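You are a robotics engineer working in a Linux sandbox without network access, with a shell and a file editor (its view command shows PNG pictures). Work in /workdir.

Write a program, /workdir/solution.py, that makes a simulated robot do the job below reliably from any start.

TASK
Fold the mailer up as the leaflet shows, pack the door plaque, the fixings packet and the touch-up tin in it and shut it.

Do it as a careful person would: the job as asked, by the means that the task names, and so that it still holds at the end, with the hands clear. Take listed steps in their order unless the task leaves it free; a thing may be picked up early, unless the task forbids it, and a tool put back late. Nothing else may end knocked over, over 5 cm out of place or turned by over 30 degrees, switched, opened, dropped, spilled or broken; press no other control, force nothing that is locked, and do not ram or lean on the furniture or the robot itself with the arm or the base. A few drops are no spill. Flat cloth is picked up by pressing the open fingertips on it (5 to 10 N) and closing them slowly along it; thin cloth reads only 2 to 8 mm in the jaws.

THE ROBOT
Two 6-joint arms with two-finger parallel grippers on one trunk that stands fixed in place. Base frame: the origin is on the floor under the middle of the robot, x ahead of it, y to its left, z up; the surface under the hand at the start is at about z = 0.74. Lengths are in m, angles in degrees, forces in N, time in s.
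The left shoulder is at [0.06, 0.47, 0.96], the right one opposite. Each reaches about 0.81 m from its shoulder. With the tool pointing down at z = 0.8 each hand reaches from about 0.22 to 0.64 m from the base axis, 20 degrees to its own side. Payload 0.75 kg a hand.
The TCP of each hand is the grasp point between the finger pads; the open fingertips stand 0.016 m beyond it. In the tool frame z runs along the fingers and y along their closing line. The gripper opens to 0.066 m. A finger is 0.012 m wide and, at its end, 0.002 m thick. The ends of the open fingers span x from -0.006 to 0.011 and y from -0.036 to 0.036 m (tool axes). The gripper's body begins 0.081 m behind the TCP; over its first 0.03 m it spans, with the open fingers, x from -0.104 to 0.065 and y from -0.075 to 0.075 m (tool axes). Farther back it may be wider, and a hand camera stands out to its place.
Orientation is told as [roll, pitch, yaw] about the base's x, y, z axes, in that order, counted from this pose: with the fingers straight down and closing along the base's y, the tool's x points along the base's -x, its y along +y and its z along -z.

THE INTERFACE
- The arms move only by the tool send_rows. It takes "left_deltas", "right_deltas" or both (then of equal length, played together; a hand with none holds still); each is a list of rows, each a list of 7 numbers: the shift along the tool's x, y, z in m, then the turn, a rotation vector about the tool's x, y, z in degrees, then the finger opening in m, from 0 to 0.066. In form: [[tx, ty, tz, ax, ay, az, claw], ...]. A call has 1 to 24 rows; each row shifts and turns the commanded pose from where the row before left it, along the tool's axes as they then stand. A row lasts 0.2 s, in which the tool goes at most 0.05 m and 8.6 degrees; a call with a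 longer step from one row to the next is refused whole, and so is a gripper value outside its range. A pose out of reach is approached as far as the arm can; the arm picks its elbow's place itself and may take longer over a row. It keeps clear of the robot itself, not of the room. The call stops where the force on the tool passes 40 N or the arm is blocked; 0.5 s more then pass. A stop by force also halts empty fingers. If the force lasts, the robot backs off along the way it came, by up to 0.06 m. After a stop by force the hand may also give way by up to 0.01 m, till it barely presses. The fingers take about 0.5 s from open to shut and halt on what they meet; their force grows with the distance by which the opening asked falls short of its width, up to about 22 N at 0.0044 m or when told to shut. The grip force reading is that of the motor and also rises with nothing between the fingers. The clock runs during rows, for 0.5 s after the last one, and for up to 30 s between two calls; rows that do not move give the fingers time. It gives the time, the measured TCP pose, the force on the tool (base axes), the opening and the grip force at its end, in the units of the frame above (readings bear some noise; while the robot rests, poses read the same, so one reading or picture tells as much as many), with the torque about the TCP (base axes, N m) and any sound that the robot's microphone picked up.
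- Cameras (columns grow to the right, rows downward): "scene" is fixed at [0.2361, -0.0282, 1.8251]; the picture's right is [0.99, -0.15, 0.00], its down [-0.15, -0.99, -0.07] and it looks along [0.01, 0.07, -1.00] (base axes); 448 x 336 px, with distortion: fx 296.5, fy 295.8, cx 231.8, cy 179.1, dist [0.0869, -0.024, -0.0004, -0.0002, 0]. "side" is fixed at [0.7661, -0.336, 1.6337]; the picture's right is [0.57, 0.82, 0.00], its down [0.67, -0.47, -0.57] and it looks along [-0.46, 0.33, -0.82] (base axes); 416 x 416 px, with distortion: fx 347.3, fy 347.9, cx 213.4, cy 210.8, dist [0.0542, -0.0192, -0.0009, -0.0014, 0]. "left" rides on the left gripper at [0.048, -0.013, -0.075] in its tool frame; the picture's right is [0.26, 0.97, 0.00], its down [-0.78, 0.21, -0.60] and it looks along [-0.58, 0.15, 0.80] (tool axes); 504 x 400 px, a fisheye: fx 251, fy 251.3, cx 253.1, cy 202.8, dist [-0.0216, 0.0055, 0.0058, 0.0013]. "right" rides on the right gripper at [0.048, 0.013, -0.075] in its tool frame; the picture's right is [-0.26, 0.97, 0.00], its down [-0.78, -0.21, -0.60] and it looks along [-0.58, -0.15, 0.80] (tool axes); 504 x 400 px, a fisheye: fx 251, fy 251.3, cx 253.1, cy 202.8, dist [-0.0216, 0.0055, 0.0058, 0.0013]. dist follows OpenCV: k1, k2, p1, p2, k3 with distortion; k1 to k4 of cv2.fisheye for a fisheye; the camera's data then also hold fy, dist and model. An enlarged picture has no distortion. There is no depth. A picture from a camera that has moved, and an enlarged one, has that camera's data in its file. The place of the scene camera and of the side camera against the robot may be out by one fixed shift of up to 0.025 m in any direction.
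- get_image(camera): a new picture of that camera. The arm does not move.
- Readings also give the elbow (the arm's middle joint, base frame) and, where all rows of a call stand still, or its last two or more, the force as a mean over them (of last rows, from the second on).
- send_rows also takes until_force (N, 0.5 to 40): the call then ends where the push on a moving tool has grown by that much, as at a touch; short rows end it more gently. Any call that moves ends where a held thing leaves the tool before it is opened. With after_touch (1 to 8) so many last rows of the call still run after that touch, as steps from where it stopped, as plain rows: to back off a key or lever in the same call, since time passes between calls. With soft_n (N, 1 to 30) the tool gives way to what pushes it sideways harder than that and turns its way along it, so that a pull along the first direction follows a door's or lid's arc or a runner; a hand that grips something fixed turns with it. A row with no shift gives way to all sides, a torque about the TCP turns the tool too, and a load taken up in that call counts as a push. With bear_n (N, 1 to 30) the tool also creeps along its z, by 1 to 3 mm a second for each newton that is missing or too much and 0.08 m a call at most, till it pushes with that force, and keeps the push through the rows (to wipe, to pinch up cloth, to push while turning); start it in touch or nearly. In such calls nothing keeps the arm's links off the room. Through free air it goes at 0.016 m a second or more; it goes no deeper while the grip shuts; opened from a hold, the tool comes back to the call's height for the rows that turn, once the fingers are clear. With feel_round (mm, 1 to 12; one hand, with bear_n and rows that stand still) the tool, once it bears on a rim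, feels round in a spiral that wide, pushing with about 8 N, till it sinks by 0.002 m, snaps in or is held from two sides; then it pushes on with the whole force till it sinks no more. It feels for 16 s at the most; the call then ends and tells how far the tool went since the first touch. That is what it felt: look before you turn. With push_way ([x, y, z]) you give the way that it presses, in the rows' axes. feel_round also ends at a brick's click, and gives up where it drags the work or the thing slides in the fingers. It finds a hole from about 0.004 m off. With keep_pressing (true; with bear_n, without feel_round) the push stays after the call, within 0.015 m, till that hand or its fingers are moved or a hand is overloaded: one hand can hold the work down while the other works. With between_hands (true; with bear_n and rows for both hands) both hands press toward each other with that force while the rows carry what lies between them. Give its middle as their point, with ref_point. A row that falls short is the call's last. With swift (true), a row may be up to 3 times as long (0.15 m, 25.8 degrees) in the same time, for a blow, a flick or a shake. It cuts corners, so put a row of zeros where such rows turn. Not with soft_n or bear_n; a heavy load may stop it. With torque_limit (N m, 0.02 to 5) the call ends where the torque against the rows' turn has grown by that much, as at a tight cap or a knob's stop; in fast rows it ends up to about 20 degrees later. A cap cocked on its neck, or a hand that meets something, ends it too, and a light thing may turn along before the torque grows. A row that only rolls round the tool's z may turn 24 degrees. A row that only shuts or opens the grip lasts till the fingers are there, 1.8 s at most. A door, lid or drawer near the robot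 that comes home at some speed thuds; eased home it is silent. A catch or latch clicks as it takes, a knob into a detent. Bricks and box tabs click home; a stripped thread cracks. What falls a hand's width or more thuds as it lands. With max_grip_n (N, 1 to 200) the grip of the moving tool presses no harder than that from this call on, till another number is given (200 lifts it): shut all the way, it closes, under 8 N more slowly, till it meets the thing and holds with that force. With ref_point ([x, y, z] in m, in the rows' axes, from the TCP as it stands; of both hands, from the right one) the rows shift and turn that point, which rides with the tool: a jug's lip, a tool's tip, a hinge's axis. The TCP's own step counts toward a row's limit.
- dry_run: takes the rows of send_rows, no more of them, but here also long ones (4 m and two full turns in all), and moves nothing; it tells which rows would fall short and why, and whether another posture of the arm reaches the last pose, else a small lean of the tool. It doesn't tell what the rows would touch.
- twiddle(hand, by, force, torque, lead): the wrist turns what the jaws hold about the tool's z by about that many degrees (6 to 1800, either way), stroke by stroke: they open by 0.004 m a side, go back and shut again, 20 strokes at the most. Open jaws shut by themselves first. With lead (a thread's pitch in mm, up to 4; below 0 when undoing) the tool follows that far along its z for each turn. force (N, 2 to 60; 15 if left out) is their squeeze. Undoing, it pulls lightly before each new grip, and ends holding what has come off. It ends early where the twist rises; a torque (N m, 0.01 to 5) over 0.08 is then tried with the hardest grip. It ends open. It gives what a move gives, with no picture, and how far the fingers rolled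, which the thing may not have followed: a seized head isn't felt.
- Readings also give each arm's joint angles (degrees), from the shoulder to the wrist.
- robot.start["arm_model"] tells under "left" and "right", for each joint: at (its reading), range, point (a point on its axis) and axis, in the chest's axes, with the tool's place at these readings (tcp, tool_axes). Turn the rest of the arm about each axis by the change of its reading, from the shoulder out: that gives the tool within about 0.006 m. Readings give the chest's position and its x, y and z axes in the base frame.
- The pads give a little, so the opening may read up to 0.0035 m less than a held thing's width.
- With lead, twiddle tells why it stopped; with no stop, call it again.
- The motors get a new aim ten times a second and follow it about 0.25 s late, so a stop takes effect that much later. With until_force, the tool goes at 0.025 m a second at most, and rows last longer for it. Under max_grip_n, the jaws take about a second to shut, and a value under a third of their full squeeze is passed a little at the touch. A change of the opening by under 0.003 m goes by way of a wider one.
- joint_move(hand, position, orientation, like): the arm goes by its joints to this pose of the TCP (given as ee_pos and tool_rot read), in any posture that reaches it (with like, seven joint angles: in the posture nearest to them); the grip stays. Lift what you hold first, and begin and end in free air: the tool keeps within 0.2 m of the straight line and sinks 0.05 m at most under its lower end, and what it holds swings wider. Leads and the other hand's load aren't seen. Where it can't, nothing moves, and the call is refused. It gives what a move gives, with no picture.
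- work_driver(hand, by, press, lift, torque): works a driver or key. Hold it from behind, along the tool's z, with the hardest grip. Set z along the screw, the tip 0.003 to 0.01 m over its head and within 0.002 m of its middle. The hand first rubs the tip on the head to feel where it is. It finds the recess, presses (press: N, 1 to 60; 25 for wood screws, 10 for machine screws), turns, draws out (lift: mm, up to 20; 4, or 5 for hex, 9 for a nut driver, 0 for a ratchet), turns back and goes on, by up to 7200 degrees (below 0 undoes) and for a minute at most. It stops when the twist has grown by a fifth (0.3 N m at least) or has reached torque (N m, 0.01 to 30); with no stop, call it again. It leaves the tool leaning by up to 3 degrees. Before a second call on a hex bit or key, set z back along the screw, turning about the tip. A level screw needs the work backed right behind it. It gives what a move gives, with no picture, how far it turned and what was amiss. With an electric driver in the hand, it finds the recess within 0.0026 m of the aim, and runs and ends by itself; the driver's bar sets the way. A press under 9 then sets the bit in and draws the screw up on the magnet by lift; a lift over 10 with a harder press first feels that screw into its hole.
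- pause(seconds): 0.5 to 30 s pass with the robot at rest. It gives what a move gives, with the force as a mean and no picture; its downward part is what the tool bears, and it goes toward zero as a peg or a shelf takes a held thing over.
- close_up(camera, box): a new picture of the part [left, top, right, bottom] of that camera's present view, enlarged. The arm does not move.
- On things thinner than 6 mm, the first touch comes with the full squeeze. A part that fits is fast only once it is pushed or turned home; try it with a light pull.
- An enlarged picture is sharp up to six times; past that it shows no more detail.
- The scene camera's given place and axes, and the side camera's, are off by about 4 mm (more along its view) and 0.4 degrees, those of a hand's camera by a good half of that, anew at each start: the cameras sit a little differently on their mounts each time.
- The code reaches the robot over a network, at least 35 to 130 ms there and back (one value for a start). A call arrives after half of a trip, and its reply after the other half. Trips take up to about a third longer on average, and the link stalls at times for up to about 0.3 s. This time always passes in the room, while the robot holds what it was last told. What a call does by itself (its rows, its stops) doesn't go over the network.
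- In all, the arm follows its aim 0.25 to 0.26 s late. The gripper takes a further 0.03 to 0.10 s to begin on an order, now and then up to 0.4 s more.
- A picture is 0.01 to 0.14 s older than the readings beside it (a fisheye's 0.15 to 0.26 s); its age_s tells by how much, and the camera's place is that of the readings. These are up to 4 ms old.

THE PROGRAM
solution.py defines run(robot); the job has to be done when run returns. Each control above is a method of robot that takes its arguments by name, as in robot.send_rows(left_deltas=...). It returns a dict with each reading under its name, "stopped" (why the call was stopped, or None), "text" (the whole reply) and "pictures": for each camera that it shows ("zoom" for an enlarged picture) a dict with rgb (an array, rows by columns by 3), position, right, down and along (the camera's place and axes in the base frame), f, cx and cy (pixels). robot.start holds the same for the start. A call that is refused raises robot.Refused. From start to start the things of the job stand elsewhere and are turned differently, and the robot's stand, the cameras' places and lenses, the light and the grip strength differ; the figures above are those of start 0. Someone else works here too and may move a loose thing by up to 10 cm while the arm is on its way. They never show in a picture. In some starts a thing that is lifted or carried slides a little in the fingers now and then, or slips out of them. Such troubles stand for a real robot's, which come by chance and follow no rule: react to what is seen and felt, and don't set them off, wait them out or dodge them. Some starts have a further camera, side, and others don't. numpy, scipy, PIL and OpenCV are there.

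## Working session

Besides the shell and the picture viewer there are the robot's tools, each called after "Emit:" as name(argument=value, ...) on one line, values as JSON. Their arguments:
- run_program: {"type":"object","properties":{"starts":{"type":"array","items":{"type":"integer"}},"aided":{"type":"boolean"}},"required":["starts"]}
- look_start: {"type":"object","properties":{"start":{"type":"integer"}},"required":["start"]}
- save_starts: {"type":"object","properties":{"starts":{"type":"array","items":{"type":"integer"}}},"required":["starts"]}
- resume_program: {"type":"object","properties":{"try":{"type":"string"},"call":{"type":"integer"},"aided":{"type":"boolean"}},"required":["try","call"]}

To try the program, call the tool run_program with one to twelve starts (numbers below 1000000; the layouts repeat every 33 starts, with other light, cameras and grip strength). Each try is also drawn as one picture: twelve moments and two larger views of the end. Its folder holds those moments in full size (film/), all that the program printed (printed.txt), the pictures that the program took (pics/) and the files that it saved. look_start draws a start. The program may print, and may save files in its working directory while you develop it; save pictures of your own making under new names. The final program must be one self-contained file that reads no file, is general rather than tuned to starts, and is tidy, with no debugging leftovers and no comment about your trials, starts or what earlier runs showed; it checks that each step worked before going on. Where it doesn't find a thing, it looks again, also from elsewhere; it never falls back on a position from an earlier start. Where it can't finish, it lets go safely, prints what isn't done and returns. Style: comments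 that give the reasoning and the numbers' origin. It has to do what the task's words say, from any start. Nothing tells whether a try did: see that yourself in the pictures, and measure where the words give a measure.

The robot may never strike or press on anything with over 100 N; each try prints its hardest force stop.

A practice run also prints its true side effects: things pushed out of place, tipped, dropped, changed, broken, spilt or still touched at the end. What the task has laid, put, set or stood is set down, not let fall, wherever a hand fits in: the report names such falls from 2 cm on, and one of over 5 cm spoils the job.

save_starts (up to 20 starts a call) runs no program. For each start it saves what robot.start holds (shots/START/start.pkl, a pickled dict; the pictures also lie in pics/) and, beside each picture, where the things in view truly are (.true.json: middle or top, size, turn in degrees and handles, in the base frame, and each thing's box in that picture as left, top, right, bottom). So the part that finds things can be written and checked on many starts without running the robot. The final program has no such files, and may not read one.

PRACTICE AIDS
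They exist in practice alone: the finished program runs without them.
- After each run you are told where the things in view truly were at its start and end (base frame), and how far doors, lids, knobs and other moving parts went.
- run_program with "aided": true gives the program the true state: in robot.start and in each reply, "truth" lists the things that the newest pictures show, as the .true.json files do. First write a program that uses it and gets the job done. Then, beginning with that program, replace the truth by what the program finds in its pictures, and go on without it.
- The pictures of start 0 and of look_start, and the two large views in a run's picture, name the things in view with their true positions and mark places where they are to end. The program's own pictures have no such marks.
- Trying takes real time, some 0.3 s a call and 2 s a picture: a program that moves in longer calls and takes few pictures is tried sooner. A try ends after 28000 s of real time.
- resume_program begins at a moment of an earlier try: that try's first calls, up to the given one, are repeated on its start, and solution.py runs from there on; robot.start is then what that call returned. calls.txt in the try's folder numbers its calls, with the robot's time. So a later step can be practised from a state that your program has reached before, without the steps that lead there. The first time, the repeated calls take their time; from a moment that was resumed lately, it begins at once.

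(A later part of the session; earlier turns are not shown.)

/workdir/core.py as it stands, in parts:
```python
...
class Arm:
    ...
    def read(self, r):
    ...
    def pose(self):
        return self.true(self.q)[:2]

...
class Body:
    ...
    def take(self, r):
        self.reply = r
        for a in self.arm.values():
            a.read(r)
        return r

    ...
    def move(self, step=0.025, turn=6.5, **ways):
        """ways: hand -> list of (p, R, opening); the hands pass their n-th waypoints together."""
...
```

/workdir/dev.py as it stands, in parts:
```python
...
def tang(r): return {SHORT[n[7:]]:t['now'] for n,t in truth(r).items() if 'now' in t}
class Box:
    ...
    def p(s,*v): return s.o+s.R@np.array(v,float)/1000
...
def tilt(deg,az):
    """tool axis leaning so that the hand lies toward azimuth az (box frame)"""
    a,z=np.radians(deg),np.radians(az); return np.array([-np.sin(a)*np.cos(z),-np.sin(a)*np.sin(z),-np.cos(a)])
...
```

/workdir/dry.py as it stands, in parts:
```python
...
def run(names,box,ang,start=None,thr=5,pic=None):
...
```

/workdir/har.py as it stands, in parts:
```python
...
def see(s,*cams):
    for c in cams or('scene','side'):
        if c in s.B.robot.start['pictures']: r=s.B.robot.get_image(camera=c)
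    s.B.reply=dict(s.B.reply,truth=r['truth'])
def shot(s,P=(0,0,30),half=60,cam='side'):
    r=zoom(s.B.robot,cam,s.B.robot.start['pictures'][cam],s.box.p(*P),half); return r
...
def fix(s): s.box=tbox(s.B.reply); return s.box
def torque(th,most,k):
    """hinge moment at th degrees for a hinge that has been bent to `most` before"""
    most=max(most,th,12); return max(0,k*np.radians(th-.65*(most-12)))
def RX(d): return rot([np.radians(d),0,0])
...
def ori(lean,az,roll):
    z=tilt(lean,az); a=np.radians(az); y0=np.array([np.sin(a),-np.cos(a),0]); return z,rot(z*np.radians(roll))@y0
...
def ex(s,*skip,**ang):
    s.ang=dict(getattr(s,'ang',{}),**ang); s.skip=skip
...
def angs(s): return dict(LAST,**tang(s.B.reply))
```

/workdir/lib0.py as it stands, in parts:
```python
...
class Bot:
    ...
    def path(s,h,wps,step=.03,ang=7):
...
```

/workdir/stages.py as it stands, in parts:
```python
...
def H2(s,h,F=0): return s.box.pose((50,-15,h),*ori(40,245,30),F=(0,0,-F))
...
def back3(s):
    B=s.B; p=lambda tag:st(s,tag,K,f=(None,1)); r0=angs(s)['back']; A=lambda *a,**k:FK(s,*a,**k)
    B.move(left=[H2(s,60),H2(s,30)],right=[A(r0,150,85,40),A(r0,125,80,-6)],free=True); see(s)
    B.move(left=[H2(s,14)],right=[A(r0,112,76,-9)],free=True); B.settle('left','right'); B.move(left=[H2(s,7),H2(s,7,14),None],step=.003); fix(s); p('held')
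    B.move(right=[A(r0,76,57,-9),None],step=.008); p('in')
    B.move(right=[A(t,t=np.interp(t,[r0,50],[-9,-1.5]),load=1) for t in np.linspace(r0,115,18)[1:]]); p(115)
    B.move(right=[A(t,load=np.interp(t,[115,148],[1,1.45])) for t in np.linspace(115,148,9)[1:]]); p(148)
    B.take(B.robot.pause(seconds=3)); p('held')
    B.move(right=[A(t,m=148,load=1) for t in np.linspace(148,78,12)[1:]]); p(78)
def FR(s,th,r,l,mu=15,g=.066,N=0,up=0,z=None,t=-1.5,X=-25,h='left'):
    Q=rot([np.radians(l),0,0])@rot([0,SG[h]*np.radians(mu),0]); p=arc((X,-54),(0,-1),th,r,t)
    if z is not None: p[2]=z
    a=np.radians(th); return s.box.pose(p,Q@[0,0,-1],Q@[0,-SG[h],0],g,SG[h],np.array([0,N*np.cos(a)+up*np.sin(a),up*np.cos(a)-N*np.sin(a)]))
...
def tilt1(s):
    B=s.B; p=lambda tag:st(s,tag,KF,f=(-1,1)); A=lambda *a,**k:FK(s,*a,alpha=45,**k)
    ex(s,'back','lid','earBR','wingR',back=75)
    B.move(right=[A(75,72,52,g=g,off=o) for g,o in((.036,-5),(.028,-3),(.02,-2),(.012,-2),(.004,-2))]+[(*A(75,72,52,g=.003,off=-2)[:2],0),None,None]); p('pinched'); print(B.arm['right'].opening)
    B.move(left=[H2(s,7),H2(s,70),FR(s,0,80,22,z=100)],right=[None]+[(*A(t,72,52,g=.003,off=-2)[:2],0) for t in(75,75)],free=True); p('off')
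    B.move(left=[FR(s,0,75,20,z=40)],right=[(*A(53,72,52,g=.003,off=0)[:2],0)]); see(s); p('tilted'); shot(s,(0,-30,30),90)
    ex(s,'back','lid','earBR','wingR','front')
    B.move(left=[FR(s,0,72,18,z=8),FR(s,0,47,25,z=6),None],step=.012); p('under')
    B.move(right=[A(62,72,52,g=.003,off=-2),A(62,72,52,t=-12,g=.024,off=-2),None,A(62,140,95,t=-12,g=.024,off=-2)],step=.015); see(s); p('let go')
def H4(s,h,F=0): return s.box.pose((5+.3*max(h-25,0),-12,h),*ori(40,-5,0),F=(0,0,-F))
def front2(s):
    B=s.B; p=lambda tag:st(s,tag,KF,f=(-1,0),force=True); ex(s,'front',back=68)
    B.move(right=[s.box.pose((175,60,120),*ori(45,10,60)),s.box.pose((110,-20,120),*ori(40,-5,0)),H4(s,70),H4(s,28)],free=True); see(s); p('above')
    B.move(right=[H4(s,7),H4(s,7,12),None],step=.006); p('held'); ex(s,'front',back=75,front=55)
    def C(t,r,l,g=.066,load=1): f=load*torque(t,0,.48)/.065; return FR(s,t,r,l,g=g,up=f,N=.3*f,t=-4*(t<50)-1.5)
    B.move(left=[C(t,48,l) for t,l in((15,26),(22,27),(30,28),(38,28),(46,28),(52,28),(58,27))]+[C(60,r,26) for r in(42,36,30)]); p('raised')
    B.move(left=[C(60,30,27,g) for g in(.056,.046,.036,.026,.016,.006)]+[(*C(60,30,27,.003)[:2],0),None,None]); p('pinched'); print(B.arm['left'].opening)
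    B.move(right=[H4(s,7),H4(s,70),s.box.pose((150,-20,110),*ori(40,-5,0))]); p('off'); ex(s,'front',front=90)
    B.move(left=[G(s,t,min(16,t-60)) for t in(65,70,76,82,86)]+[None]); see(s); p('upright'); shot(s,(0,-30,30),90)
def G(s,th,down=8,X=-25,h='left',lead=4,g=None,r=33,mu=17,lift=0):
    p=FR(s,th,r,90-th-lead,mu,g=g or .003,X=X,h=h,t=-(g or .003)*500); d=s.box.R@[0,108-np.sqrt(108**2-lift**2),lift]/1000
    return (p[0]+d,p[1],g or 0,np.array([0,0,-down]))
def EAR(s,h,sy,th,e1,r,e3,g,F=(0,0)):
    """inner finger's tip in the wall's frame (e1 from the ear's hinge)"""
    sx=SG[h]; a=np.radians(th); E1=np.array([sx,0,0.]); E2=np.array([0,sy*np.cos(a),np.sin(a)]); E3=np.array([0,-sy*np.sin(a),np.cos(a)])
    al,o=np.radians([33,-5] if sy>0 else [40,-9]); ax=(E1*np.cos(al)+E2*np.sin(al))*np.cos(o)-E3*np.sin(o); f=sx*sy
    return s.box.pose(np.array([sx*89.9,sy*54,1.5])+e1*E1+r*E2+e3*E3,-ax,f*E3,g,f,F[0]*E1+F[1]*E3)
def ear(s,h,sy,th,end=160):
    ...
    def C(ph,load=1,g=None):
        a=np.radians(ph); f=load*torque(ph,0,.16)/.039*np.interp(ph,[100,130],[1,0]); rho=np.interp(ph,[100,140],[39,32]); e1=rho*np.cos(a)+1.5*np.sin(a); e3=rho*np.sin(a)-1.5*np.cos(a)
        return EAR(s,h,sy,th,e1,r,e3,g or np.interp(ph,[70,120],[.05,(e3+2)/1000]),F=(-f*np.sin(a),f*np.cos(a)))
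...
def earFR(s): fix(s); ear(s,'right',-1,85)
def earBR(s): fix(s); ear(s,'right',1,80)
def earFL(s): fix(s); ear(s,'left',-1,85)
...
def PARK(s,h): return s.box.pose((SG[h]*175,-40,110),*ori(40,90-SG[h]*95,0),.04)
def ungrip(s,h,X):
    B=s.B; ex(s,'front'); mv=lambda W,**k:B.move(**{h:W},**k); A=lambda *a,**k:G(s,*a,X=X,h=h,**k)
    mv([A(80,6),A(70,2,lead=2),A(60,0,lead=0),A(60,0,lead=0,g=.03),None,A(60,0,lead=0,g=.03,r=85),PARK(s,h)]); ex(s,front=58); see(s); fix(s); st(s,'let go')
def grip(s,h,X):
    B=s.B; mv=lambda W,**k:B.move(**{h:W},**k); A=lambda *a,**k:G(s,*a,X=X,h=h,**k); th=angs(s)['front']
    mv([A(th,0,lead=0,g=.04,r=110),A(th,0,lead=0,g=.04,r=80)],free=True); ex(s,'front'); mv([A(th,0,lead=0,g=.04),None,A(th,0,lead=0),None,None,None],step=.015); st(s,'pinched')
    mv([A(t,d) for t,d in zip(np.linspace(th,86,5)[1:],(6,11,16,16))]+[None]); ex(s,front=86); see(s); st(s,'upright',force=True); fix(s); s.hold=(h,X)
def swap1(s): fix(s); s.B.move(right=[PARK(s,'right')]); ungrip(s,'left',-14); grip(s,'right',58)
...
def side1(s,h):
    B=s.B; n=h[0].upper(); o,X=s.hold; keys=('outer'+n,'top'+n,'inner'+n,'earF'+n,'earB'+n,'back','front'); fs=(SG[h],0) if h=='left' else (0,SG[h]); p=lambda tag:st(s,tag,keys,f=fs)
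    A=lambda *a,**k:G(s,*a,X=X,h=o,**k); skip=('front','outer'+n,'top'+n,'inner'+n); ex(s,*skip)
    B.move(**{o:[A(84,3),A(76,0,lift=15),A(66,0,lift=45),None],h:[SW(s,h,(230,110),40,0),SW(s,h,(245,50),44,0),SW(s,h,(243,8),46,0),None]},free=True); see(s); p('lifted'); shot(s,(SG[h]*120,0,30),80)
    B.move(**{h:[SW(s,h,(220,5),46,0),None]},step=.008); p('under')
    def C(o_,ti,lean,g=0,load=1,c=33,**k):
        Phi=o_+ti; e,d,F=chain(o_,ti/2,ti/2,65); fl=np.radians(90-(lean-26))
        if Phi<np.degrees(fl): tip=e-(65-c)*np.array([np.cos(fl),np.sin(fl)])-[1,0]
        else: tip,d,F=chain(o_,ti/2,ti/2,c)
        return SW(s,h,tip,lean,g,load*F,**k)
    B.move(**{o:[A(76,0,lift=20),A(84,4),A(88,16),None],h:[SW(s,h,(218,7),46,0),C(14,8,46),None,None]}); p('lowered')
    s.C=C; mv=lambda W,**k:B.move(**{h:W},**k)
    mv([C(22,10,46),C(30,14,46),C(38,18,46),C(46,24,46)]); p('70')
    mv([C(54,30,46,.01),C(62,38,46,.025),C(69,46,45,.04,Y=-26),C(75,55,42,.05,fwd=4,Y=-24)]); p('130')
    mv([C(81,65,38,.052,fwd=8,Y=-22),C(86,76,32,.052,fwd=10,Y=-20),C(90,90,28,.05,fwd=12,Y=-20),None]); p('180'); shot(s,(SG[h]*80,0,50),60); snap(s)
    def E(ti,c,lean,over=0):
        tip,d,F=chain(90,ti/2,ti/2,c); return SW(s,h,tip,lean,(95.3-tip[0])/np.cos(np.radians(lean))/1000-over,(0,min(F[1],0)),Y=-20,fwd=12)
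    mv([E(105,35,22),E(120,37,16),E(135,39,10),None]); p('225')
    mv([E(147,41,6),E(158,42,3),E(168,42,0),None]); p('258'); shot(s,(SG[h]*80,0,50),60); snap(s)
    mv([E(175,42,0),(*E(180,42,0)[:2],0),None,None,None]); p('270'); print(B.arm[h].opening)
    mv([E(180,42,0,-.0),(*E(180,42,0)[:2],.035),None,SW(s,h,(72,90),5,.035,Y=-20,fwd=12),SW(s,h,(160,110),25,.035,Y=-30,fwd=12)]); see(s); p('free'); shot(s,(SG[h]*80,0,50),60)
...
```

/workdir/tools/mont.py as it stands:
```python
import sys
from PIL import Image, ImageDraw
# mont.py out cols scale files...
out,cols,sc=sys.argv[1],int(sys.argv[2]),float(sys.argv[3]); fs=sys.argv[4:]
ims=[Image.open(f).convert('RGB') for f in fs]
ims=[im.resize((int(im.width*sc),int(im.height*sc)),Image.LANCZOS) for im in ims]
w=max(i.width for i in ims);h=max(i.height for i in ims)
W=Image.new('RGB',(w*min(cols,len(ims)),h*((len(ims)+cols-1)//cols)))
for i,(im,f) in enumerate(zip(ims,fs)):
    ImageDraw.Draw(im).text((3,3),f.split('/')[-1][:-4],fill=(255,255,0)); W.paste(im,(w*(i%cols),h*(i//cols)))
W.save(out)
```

Emit:
resume_program(try="050_start27", call=90, aided=true)

```text
start 27: the program crashed; ended at 191 s after 18 calls; force stops 0; side effects: mailer front is still touched; picture: runs/051_start27/film.png
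truly, at the start (base frame, m): mailer middle [0.324, -0.002, 0.741], turned -87.0 degrees; door plaque middle [0.3, 0.336, 0.748], turned 127.0 degrees; mailer inside top [0.328, -0.002, 0.743], turned -87.0 degrees; fixings packet middle [0.381, -0.291, 0.748], turned 132.0 degrees; touch-up tin middle [0.486, -0.314, 0.748], turned -162.0 degrees; mailer left back ear middle [0.403, 0.116, 0.741], turned to 0.0 degrees (shut 90.0, open 0.0); mailer left lid wing middle [0.49, 0.112, 0.741], turned to 0.0 degrees (shut 90.0, open 0.0); mailer left outer wall middle [0.317, 0.124, 0.741], turned to -0.0 degrees (shut 90.0, open 0.0); mailer left wall top middle [0.316, 0.16, 0.741], turned to 0.0 degrees (shut 90.0, open 0.0); mailer back wall middle [0.41, 0.002, 0.741], turned to -0.0 degrees (shut 90.0, open 0.0); mailer left inner wall middle [0.314, 0.195, 0.741], turned to 0.0 degrees (shut 90.0, open 0.0); mailer lid middle [0.495, 0.006, 0.741], turned to -0.0 degrees (shut 90.0, open 0.0); mailer left front ear middle [0.233, 0.107, 0.741], turned to -0.0 degrees (shut 90.0, open 0.0); mailer tuck flap middle [0.576, 0.011, 0.741], turned to -0.0 degrees (shut 90.0, open 0.0); mailer front wall middle [0.238, -0.006, 0.741], turned to 0.0 degrees (shut 90.0, open 0.0); mailer right back ear middle [0.414, -0.111, 0.741], turned to 0.0 degrees (shut 90.0, open 0.0)
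truly, at the end (base frame, m): mailer middle [0.444, -0.049, 0.741], turned -108.0 degrees; door plaque middle [0.3, 0.336, 0.748], turned 127.0 degrees; mailer inside top [0.448, -0.05, 0.743], turned -108.0 degrees; fixings packet middle [0.388, -0.309, 0.748], turned 124.0 degrees; touch-up tin middle [0.486, -0.314, 0.748], turned -162.0 degrees; mailer right front ear middle [0.358, -0.121, 0.78], turned to 77.7 degrees (shut 90.0, open 0.0); mailer front wall middle [0.371, -0.025, 0.764], turned to 44.4 degrees (shut 90.0, open 0.0); mailer right outer wall middle [0.405, -0.169, 0.742], turned to 0.0 degrees (shut 90.0, open 0.0); mailer right back ear middle [0.461, -0.149, 0.78], turned to 90.7 degrees (shut 90.0, open 0.0); mailer left front ear middle [0.407, 0.083, 0.763], turned to -1.0 degrees (shut 90.0, open 0.0); mailer right wall top middle [0.394, -0.203, 0.742], turned to 0.6 degrees (shut 90.0, open 0.0); mailer back wall middle [0.51, -0.071, 0.77], turned to 62.4 degrees (shut 90.0, open 0.0); mailer right inner wall middle [0.383, -0.236, 0.742], turned to 0.1 degrees (shut 90.0, open 0.0); mailer left inner wall middle [0.505, 0.138, 0.742], turned to -0.1 degrees (shut 90.0, open 0.0); mailer left wall top middle [0.494, 0.105, 0.742], turned to 0.3 degrees (shut 90.0, open 0.0); mailer left outer wall middle [0.483, 0.071, 0.742], turned to 0.3 degrees (shut 90.0, open 0.0)
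truly, parts that move: mailer left back ear turns from 90 (shut) to 0 (open) degrees: 0 at the start, -1.1 to 0 on the way, -1.1 at the end; mailer left lid wing turns from 90 (shut) to 0 (open) degrees: 0 at the start, 0 to 0 on the way, 0 at the end; mailer left outer wall turns from 90 (shut) to 0 (open) degrees: -0 at the start, -0 to 0.5 on the way, 0.3 at the end; mailer left wall top turns from 90 (shut) to 0 (open) degrees: 0 at the start, 0 to 0.4 on the way, 0.3 at the end; mailer back wall turns from 90 (shut) to 0 (open) degrees: -0 at the start, -0 to 70.8 on the way, 62.4 at the end; mailer left inner wall turns from 90 (shut) to 0 (open) degrees: 0 at the start, -0.1 to 0 on the way, -0.1 at the end; mailer lid turns from 90 (shut) to 0 (open) degrees: -0 at the start, -18.2 to -0 on the way, -18.2 at the end; mailer left front ear turns from 90 (shut) to 0 (open) degrees: -0 at the start, -2.4 to 0.1 on the way, -1 at the end
let go 170s L[-170,-38,114] R[178,-42,111] M[0,0,1]+0 t0 earBL=-1.1 earBR=91 earFR=97.3
pinched 176s L[-170,-37,115] R[58,-52,33] M[0,0,1]-1 t0 back=65.1 earBR=91 earFR=94.2 front=50.4
upright 178s L[-170,-37,115]F[-2,-7,4] R[69,-63,10]F[-11,12,-4] M[2,-3,1]+0 t0 back=63 earBR=90.9 earFR=66.4 front=33.7
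== swap1 call 99
behind 181s L[-131,-78,33] R[68,-61,10] M[0,0,1]+0 t0 earFL=0.1 front=34.2
60 182s L[-110,-23,34] R[68,-60,11] M[17,11,2]-10 t0 earFL=-2.4 front=36.6
120 184s L[-72,-27,32] R[68,-60,12] M[30,17,2]-17 t0 earFL=-1 front=41
shut 186s L[-62,-33,36] R[70,-57,13] M[41,18,2]-19 t0 earFL=-1 front=46.4
0.0187
held 189s L[-62,-33,36] R[70,-57,13] M[41,18,2]-19 t0 earFL=-1 front=46.7
rest 191s L[-169,-41,80] R[68,-60,13] M[40,16,1]-19 t0 earFL=-1 front=44.4
== earFL call 108
Traceback (most recent call last):
  File "solution.py", line 3, in run
    def run(robot): play(robot,[swap1,earFL,earBL,sideL],(50,"earBR"))
                    ~~~~^^^^^^^^^^^^^^^^^^^^^^^^^^^^^^^^^^^^^^^^^^^^^^
  File "/workdir/har.py", line 24, in play
    f(s); save(s,f.__name__)
    ~^^^
  File "/workdir/stages.py", line 87, in earBL
    def earBL(s): fix(s); ear(s,'left',1,80)
                          ~~~^^^^^^^^^^^^^^^
  File "/workdir/stages.py", line 79, in ear
    ex(s); mv([EAR(s,h,sy,th,95,70,-10,.04),EAR(s,h,sy,th,70,45,-26,.04)],free=True); mv([EAR(s,h,sy,th,rho+3,r,-24,.04)],free=True); p('behind'); ex(s,n)
           ~~^^^^^^^^^^^^^^^^^^^^^^^^^^^^^^^^^^^^^^^^^^^^^^^^^^^^^^^^^^^^^^^^^^^^^^^
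  File "/workdir/stages.py", line 75, in <lambda>
    p=lambda tag:st(s,tag,(n,w,'lid','wing'+n[-1]),f=(0,fs[1]) if h=='right' else (fs[0],0)); rho,r=39,30; mv=lambda W,**k:B.move(**{h:W},**k)
                                                                                                                           ~~~~~~^^^^^^^^^^^^^
  File "/workdir/core.py", line 221, in move
    raise Trouble(f"the {h} hand cannot reach {np.round(p + dp * k / n, 3)} {q if q is None else np.degrees(q).round()}")
core.Trouble: the left hand cannot reach [0.57 0.12 0.82] [ 17.  70.  34.  63.  81. -91.]
```

```bash
cd /workdir; python3 - <<'E'
s=open('/workdir/har.py').read()
s=s.replace("""    for c in cams or('scene','side'):
        if c in s.B.robot.start['pictures']: r=s.B.robot.get_image(camera=c)
    s.B.reply=dict(s.B.reply,truth=r['truth'])""","""    T={}
    for c in cams or('scene','side'):
        if c in s.B.robot.start['pictures']: r=s.B.robot.get_image(camera=c); T.update({t['name']:t for t in r['truth']})
    s.B.reply=dict(s.B.reply,truth=list(T.values())); LAST.update(tang(s.B.reply))""")
open('/workdir/har.py','w').write(s)
s=open('/workdir/stages.py').read()
s=s.replace("A(70,2,lead=2),A(60,0,lead=0),A(60,0,lead=0,g=.03),None,A(60,0,lead=0,g=.03,r=85),PARK(s,h)]); ex(s,front=58)","A(70,0,lead=2),A(55,0,lead=0),A(55,0,lead=0,g=.03),None,A(55,0,lead=0,g=.03,r=85),PARK(s,h)]); ex(s,front=52)")
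s=s.replace("th=angs(s)['front']\n","th=56\n").replace("lead=0,g=.04,r=110","lead=0,g=.046,r=110").replace("lead=0,g=.04,r=80","lead=0,g=.046,r=80").replace("A(th,0,lead=0,g=.04),None","A(th,0,lead=0,g=.046),None")
s=s.replace("for t,d in zip(np.linspace(th,86,5)[1:],(6,11,16,16))]","for t,d in((63,2),(70,3),(78,6),(86,10),(86,16))]")
s=s.replace("B.move(left=[G(s,t,min(16,t-60)) for t in(65,70,76,82,86)]+[None])","B.move(left=[G(s,t,d) for t,d in((63,2),(70,3),(78,6),(86,10),(86,16))]+[None])")
open('/workdir/stages.py','w').write(s)
E
grep -n "def truth" -A3 lib0.py
```

```text
64:def truth(r):
65-    return {t['name']:t for t in r.get('truth',[])}
66-def angs(r):
67-    T=truth(r); o=[]
```

Emit:
resume_program(try="050_start27", call=90, aided=true)

```text
start 27: the program crashed; ended at 234 s after 46 calls; force stops 0; side effects: mailer front is still touched; picture: runs/052_start27/film.png
truly, at the start (base frame, m): mailer middle [0.324, -0.002, 0.741], turned -87.0 degrees; door plaque middle [0.3, 0.336, 0.748], turned 127.0 degrees; mailer inside top [0.328, -0.002, 0.743], turned -87.0 degrees; fixings packet middle [0.381, -0.291, 0.748], turned 132.0 degrees; touch-up tin middle [0.486, -0.314, 0.748], turned -162.0 degrees; mailer left back ear middle [0.403, 0.116, 0.741], turned to 0.0 degrees (shut 90.0, open 0.0); mailer left lid wing middle [0.49, 0.112, 0.741], turned to 0.0 degrees (shut 90.0, open 0.0); mailer left outer wall middle [0.317, 0.124, 0.741], turned to -0.0 degrees (shut 90.0, open 0.0); mailer left wall top middle [0.316, 0.16, 0.741], turned to 0.0 degrees (shut 90.0, open 0.0); mailer back wall middle [0.41, 0.002, 0.741], turned to -0.0 degrees (shut 90.0, open 0.0); mailer left inner wall middle [0.314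, 0.195, 0.741], turned to 0.0 degrees (shut 90.0, open 0.0); mailer lid middle [0.495, 0.006, 0.741], turned to -0.0 degrees (shut 90.0, open 0.0); mailer left front ear middle [0.233, 0.107, 0.741], turned to -0.0 degrees (shut 90.0, open 0.0); mailer tuck flap middle [0.576, 0.011, 0.741], turned to -0.0 degrees (shut 90.0, open 0.0); mailer front wall middle [0.238, -0.006, 0.741], turned to 0.0 degrees (shut 90.0, open 0.0); mailer right back ear middle [0.414, -0.111, 0.741], turned to 0.0 degrees (shut 90.0, open 0.0)
truly, at the end (base frame, m): mailer middle [0.441, -0.019, 0.741], turned -94.0 degrees; door plaque middle [0.3, 0.336, 0.748], turned 127.0 degrees; mailer inside top [0.445, -0.019, 0.743], turned -94.0 degrees; fixings packet middle [0.39, -0.3, 0.748], turned 119.0 degrees; touch-up tin middle [0.486, -0.314, 0.748], turned -162.0 degrees; mailer right front ear middle [0.406, -0.103, 0.772], turned to 97.2 degrees (shut 90.0, open 0.0); mailer front wall middle [0.387, -0.015, 0.774], turned to 90.7 degrees (shut 90.0, open 0.0); mailer left wall top middle [0.45, 0.117, 0.795], turned to 35.1 degrees (shut 90.0, open 0.0); mailer left inner wall middle [0.448, 0.089, 0.813], turned to 67.3 degrees (shut 90.0, open 0.0); mailer right outer wall middle [0.433, -0.144, 0.742], turned to 0.3 degrees (shut 90.0, open 0.0); mailer right back ear middle [0.482, -0.111, 0.78], turned to 90.8 degrees (shut 90.0, open 0.0); mailer left outer wall middle [0.448, 0.096, 0.766], turned to 49.6 degrees (shut 90.0, open 0.0); mailer right wall top middle [0.431, -0.18, 0.742], turned to 0.6 degrees (shut 90.0, open 0.0); mailer left front ear middle [0.417, 0.073, 0.772], turned to 89.5 degrees (shut 90.0, open 0.0); mailer back wall middle [0.509, -0.023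, 0.771], turned to 63.7 degrees (shut 90.0, open 0.0); mailer left back ear middle [0.495, 0.078, 0.779], turned to 66.4 degrees (shut 90.0, open 0.0)
truly, parts that move: mailer left back ear turns from 90 (shut) to 0 (open) degrees: 0 at the start, -1.1 to 110 on the way, 66.4 at the end; mailer left lid wing turns from 90 (shut) to 0 (open) degrees: 0 at the start, 0 to 0 on the way, 0 at the end; mailer left outer wall turns from 90 (shut) to 0 (open) degrees: -0 at the start, -0.3 to 90 on the way, 49.6 at the end; mailer left wall top turns from 90 (shut) to 0 (open) degrees: 0 at the start, 0 to 69.7 on the way, 35.1 at the end; mailer back wall turns from 90 (shut) to 0 (open) degrees: -0 at the start, -0 to 74 on the way, 63.7 at the end; mailer left inner wall turns from 90 (shut) to 0 (open) degrees: 0 at the start, -0.1 to 117.5 on the way, 67.3 at the end; mailer lid turns from 90 (shut) to 0 (open) degrees: -0 at the start, -0 to -0 on the way, -0 at the end; mailer left front ear turns from 90 (shut) to 0 (open) degrees: -0 at the start, -0 to 165.8 on the way, 89.5 at the end
-1.1 wingL=0
60 198s L[-108,27,36] R[58,-56,34] M[0,0,2]-0 t0 back=69.7 earBL=70.3 wingL=0
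120 200s L[-82,38,38] R[58,-56,34] M[3,3,1]-2 t0 back=70.5 earBL=101.7 wingL=0
shut 201s L[-76,66,35] R[59,-55,34] M[7,7,1]-5 t0 back=70.3 earBL=110 wingL=0
0.0143
held 204s L[-76,66,35] R[59,-55,34] M[7,7,1]-5 t0 back=70.3 earBL=110 wingL=0
rest 206s L[-168,48,80] R[60,-55,34] M[5,3,2]-3 t0 back=74 earBL=61.5 wingL=0
== earBL call 117
lifted 211s L[-240,-25,9] R[57,-56,77] M[-1,4,25]-0 t25 back=68.2 earFL=93.5 front=45.2 innerL=-0.1 outerL=0.2 topL=0.4
under 213s L[-220,-25,5] R[57,-56,77] M[0,4,25]-0 t25 earBL=61.4 earFL=93.5 front=45.2 innerL=-0.1 outerL=-0.3 topL=0.4
lowered 215s L[-212,-24,12] R[61,-53,34] M[4,1,1]-0 t0 back=67.2 earBL=61.3 earFL=93.5 front=90.7 innerL=5.8 outerL=8.9 topL=6.3
70 217s L[-154,-26,87] R[61,-53,34] M[4,1,1]-0 t0 back=64.5 earBL=64.9 earFL=93.5 front=90.9 innerL=9.2 outerL=46.9 topL=10.3
130 218s L[-88,-25,100] R[61,-53,34] M[4,1,1]-0 t0 back=62 earBL=89.3 earFL=93.5 front=91 innerL=4.5 outerL=89.5 topL=5.2
180 220s L[-55,-20,71] R[61,-53,34] M[4,2,1]-0 t0 back=62.1 earBL=96.1 earFL=93.5 front=91.1 innerL=21.4 outerL=89.9 topL=69.7
225 222s L[-58,-22,37] R[61,-53,34] M[4,2,1]-0 t0 back=62.4 earBL=88.4 earFL=93.5 front=91.1 innerL=84.9 outerL=88 topL=60.2
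258 223s L[-70,-22,28] R[61,-53,34] M[4,2,1]-0 t0 back=62.4 earBL=89 earFL=91.5 front=91.1 innerL=108.3 outerL=89.2 topL=55.1
270 227s L[-77,-22,23] R[60,-53,34] M[4,2,2]-1 t0 back=63.1 earBL=89.9 earFL=89.5 front=91 innerL=117.5 outerL=90 topL=55.7
0.013
free 234s L[-159,-29,111] R[59,-53,34] M[2,1,1]-0 t0 back=63.7 earBL=66.4 earFL=89.5 front=90.7 innerL=67.3 outerL=49.6 topL=35.1
Traceback (most recent call last):
  File "solution.py", line 3, in run
    def run(robot): play(robot,[swap1,earFL,earBL,sideL],(50,"earBR"))
                    ~~~~^^^^^^^^^^^^^^^^^^^^^^^^^^^^^^^^^^^^^^^^^^^^^^
  File "/workdir/har.py", line 24, in play
    f(s); save(s,f.__name__)
          ~~~~^^^^^^^^^^^^^^
  File "/workdir/har.py", line 15, in save
    pickle.dump((s,rb.n,rb.start),open(f'ck_{name}.pkl','wb')); B.robot=rb; B.reply=rp; print(f'== {name} call {rb.n}')
    ~~~~~~~~~~~^^^^^^^^^^^^^^^^^^^^^^^^^^^^^^^^^^^^^^^^^^^^^^^
AttributeError: Can't get local object 'side1.<locals>.C'
```

```bash
cd /workdir; head -16 runs/052_start27/printed.txt; python3 tools/mont.py view/a.png 2 1.25 $(ls runs/052_start27/pics/*zoom.png | tail -4)
```

```text
let go 170s L[-170,-39,114] R[177,-44,111] M[0,0,1]+0 t0 earBL=-1.1 earBR=90.9 earFR=97.3
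pinched 176s L[-170,-38,115] R[58,-70,30] M[0,2,2]+0 t1 back=65.1 earBL=-1.1 earBR=90.9 earFR=97.3 front=54.6
upright 179s L[-169,-38,115]F[-3,-8,3] R[59,-54,34]F[1,-3,24] M[1,1,1]+0 t0 back=65.3 earBR=90.9 earFR=97.3 front=86.9
== swap1 call 99
behind 182s L[-131,-78,33] R[58,-56,34] M[0,0,1]-0 t0 earFL=0.1 front=87
60 183s L[-108,-25,35] R[58,-56,34] M[1,0,1]-0 t0 earFL=67.6 front=87.3
120 185s L[-73,-26,32] R[58,-56,34] M[1,0,1]-0 t0 earFL=125.3 front=87.5
shut 187s L[-61,-41,30] R[59,-55,34] M[4,3,1]-2 t0 earFL=165.8 front=87.5
0.0149
held 190s L[-61,-41,30] R[59,-55,34] M[4,3,1]-2 t0 earFL=165.8 front=87.5
rest 192s L[-168,-40,80] R[59,-55,34] M[4,3,1]-2 t0 earFL=93.5 front=87.4
== earFL call 108
behind 196s L[-132,82,24] R[58,-56,34] M[0,0,1]-0 t0 back=65.3 earBL=-1.1 wingL=0
60 198s L[-108,27,36] R[58,-56,34] M[0,0,2]-0 t0 back=69.7 earBL=70.3 wingL=0
120 200s L[-82,38,38] R[58,-56,34] M[3,3,1]-2 t0 back=70.5 earBL=101.7 wingL=0
shut 201s L[-76,66,35] R[59,-55,34] M[7,7,1]-5 t0 back=70.3 earBL=110 wingL=0
```

View /workdir/view/a.png

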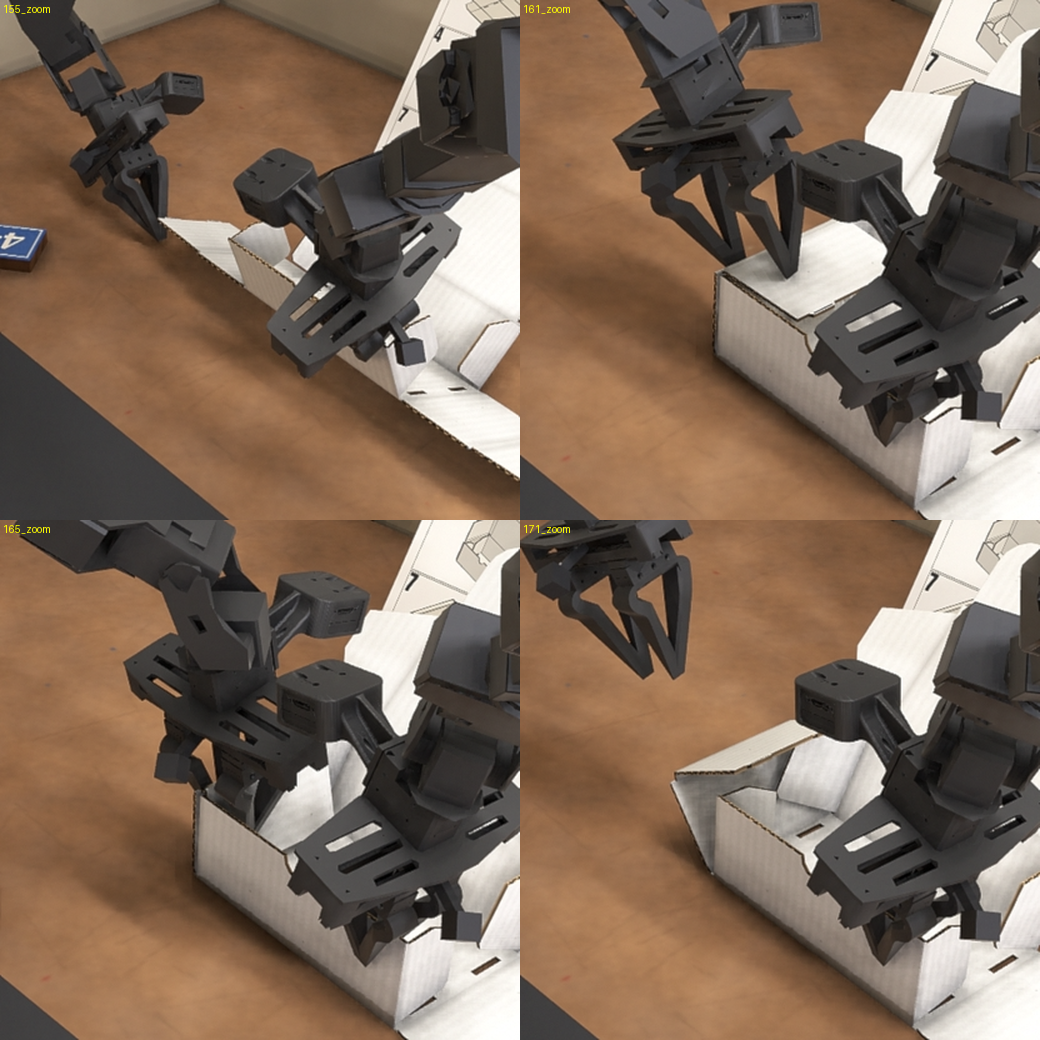

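```bash
cd /workdir; python3 - <<'E'
s=open('/workdir/stages.py').read()
a=s.index("    B.move(right=[A(t,load=np.interp(t,[115,148]"); b=s.index("def FR(")
s=s[:a]+'''    def D(th,load=1,m=0):
        q=A(min(th,135),t=-1.5); tip=s.box.p(*(RX(th)@[76,56,-1.5]+[0,54,1.5])); a=np.radians(th); Fv=load*torque(th,m,.48)/(.056*(-np.cos(a)+.35*np.sin(a)))
        return (tip-q[1]@(TIP+[0,.018,0]),q[1],.036,s.box.R@[0,-.35*Fv,-Fv])
    ex(s,'back','earBR','wingR',back=135,lid=-25)
    B.move(right=[A(122,load=1.1),A(129,load=1.2),D(136,1.2),D(138,1.2),None]); p(138)
    B.move(left=[H2(s,7),s.box.pose((35,-45,35),*ori(40,245,30)),s.box.pose((-60,-75,45),*ori(40,225,30)),s.box.pose((-190,-70,70),*ori(35,200,30))]); p('alone')
    ex(s,'back','earBR','wingR',back=162,lid=-15)
    B.move(right=[D(t) for t in range(142,165,4)]+[None]*2); p(162); shot(s,(40,0,30),70)
    B.take(B.robot.pause(seconds=2)); p('held')
    B.move(right=[D(t,m=162) for t in range(156,131,-6)]+[A(t,m=162,load=1) for t in np.linspace(125,86,7)]); p(86); ex(s,back=86); see(s); fix(s)
'''+s[b:]
s=s.replace("[33,-5] if sy>0","[29,-5] if sy>0").replace("[100,140],[39,32]","[100,140],[39,28]").replace("end=160","end=156").replace("ear(s,'right',1,80)","ear(s,'right',1,84)").replace("ear(s,'left',1,80)","ear(s,'left',1,84)").replace("    s.C=C; mv","    mv")
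a=s.index("    ex(s,'back','lid','earBR','wingR',back=75)"); b=s.index("def H4(")
s=s[:a]+'''    ex(s,'back','lid','earBR','wingR',back=86)
    B.move(right=[A(86,72,52,g=g,off=o) for g,o in((.036,-8),(.028,-4),(.02,-2),(.012,-2),(.004,-2))]+[(*A(86,72,52,g=.003,off=-2)[:2],0),None,None]); p('pinched'); print(B.arm['right'].opening)
    B.move(left=[FR(s,0,80,22,z=100),FR(s,0,75,20,z=40)],right=[None,(*A(64,72,52,g=.003,off=0)[:2],0)]); see(s); p('tilted')
    ex(s,'back','lid','earBR','wingR','front')
    B.move(left=[FR(s,0,72,18,z=8),FR(s,0,47,25,z=6),None],step=.012); p('under')
    B.move(right=[A(73,72,52,g=.003,off=-2),A(73,72,52,t=-12,g=.024,off=-2),None,A(73,140,95,t=-12,g=.024,off=-2)],step=.015); see(s); p('let go')
'''+s[b:]
s=s.replace("ex(s,'front',back=68)","ex(s,'front',back=75)").replace("ex(s,'front',back=75,front=55)","ex(s,'front',back=83,front=55)").replace("p('upright'); shot(s,(0,-30,30),90)","p('upright')")
open('/workdir/stages.py','w').write(s)
s=open('/workdir/har.py').read()
s=s.replace("most=max(most,th,12); return max(0,k*np.radians(th-.65*(most-12)))","most=max(most,th,5); return max(0,k*np.radians(th-.58*(most-5)))")
open('/workdir/har.py','w').write(s)
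E
cat > /tmp/d.py <<'E'
import sys; sys.path.insert(0,'/workdir')
from dry import *
run('back3,tilt1,front2,earFR,earBR',Box(.419,-.031,np.radians(-93.6)),dict(back=21,lid=10),lambda s:dict(left=s.box.pose((-110,0,90),tilt(15,180),[-1,0,0]),right=s.box.pose((110,0,90),tilt(15,0),[-1,0,0])))
E
python3 /tmp/d.py; grep -n "" stages.py | sed -n '30,62p' | cut -c1-60
```

```text
back3:36 n=7 RearBR=-2@4 RwingR=-2@5 Rtable=1@5
back3:37 n=17 RearBR=-4@0 RwingR=-4@0 Rback=4@0
back3:42 n=6 hands=4@4
30:    al,o=[np.interp(th,[15,28,40,50,65,85,100,115,145],v)
31:    return notch(s.box,th,X,r,alpha or al,o if off is Non
32:def back3(s):
33:    B=s.B; p=lambda tag:st(s,tag,K,f=(None,1)); r0=angs(s
34:    B.move(left=[H2(s,60),H2(s,30)],right=[A(r0,150,85,40
35:    B.move(left=[H2(s,14)],right=[A(r0,112,76,-9)],free=T
36:    B.move(right=[A(r0,76,57,-9),None],step=.008); p('in'
37:    B.move(right=[A(t,t=np.interp(t,[r0,50],[-9,-1.5]),lo
38:    def D(th,load=1,m=0):
39:        q=A(min(th,135),t=-1.5); tip=s.box.p(*(RX(th)@[76
40:        return (tip-q[1]@(TIP+[0,.018,0]),q[1],.036,s.box
41:    ex(s,'back','earBR','wingR',back=135,lid=-25)
42:    B.move(right=[A(122,load=1.1),A(129,load=1.2),D(136,1
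43:    B.move(left=[H2(s,7),s.box.pose((35,-45,35),*ori(40,2
44:    ex(s,'back','earBR','wingR',back=162,lid=-15)
45:    B.move(right=[D(t) for t in range(142,165,4)]+[None]*
46:    B.take(B.robot.pause(seconds=2)); p('held')
47:    B.move(right=[D(t,m=162) for t in range(156,131,-6)]+
48:def FR(s,th,r,l,mu=15,g=.066,N=0,up=0,z=None,t=-1.5,X=-25
49:    Q=rot([np.radians(l),0,0])@rot([0,SG[h]*np.radians(mu
50:    if z is not None: p[2]=z
51:    a=np.radians(th); return s.box.pose(p,Q@[0,0,-1],Q@[0
52:KF=('front','back','lid','earFL','earFR','outerL')
53:def tilt1(s):
54:    B=s.B; p=lambda tag:st(s,tag,KF,f=(-1,1)); A=lambda *
55:    ex(s,'back','lid','earBR','wingR',back=86)
56:    B.move(right=[A(86,72,52,g=g,off=o) for g,o in((.036,
57:    B.move(left=[FR(s,0,80,22,z=100),FR(s,0,75,20,z=40)],
58:    ex(s,'back','lid','earBR','wingR','front')
59:    B.move(left=[FR(s,0,72,18,z=8),FR(s,0,47,25,z=6),None
60:    B.move(right=[A(73,72,52,g=.003,off=-2),A(73,72,52,t=
61:def H4(s,h,F=0): return s.box.pose((5+.3*max(h-25,0),-12,
62:def front2(s):Traceback (most recent call last):
  File "/tmp/d.py", line 3, in <module>
    run('back3,tilt1,front2,earFR,earBR',Box(.419,-.031,np.radians(-93.6)),dict(back=21,lid=10),lambda s:dict(left=s.box.pose((-110,0,90),tilt(15,180),[-1,0,0]),right=s.box.pose((110,0,90),tilt(15,0),[-1,0,0])))
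    ~~~^^^^^^^^^^^^^^^^^^^^^^^^^^^^^^^^^^^^^^^^^^^^^^^^^^^^^^^^^^^^^^^^^^^^^^^^^^^^^^^^^^^^^^^^^^^^^^^^^^^^^^^^^^^^^^^^^^^^^^^^^^^^^^^^^^^^^^^^^^^^^^^^^^^^^^^^^^^^^^^^^^^^^^^^^^^^^^^^^^^^^^^^^^^^^^^^^^^^^^^^^^^^
  File "/workdir/dry.py", line 32, in run
    for n in names.split(','): getattr(stages,n)(s)
                               ~~~~~~~~~~~~~~~~~^^^
  File "/workdir/stages.py", line 43, in back3
    B.move(left=[H2(s,7),s.box.pose((35,-45,35),*ori(40,245,30)),s.box.pose((-60,-75,45),*ori(40,225,30)),s.box.pose((-190,-70,70),*ori(35,200,30))]); p('alone')
    ~~~~~~^^^^^^^^^^^^^^^^^^^^^^^^^^^^^^^^^^^^^^^^^^^^^^^^^^^^^^^^^^^^^^^^^^^^^^^^^^^^^^^^^^^^^^^^^^^^^^^^^^^^^^^^^^^^^^^^^^^^^^^^^^^^^^^^^^^^^^^^^^^
  File "/workdir/core.py", line 221, in move
    raise Trouble(f"the {h} hand cannot reach {np.round(p + dp * k / n, 3)} {q if q is None else np.degrees(q).round()}")
core.Trouble: the left hand cannot reach [0.35 0.08 0.81] [  52.   25.  119. -231.    3.  197.]
```

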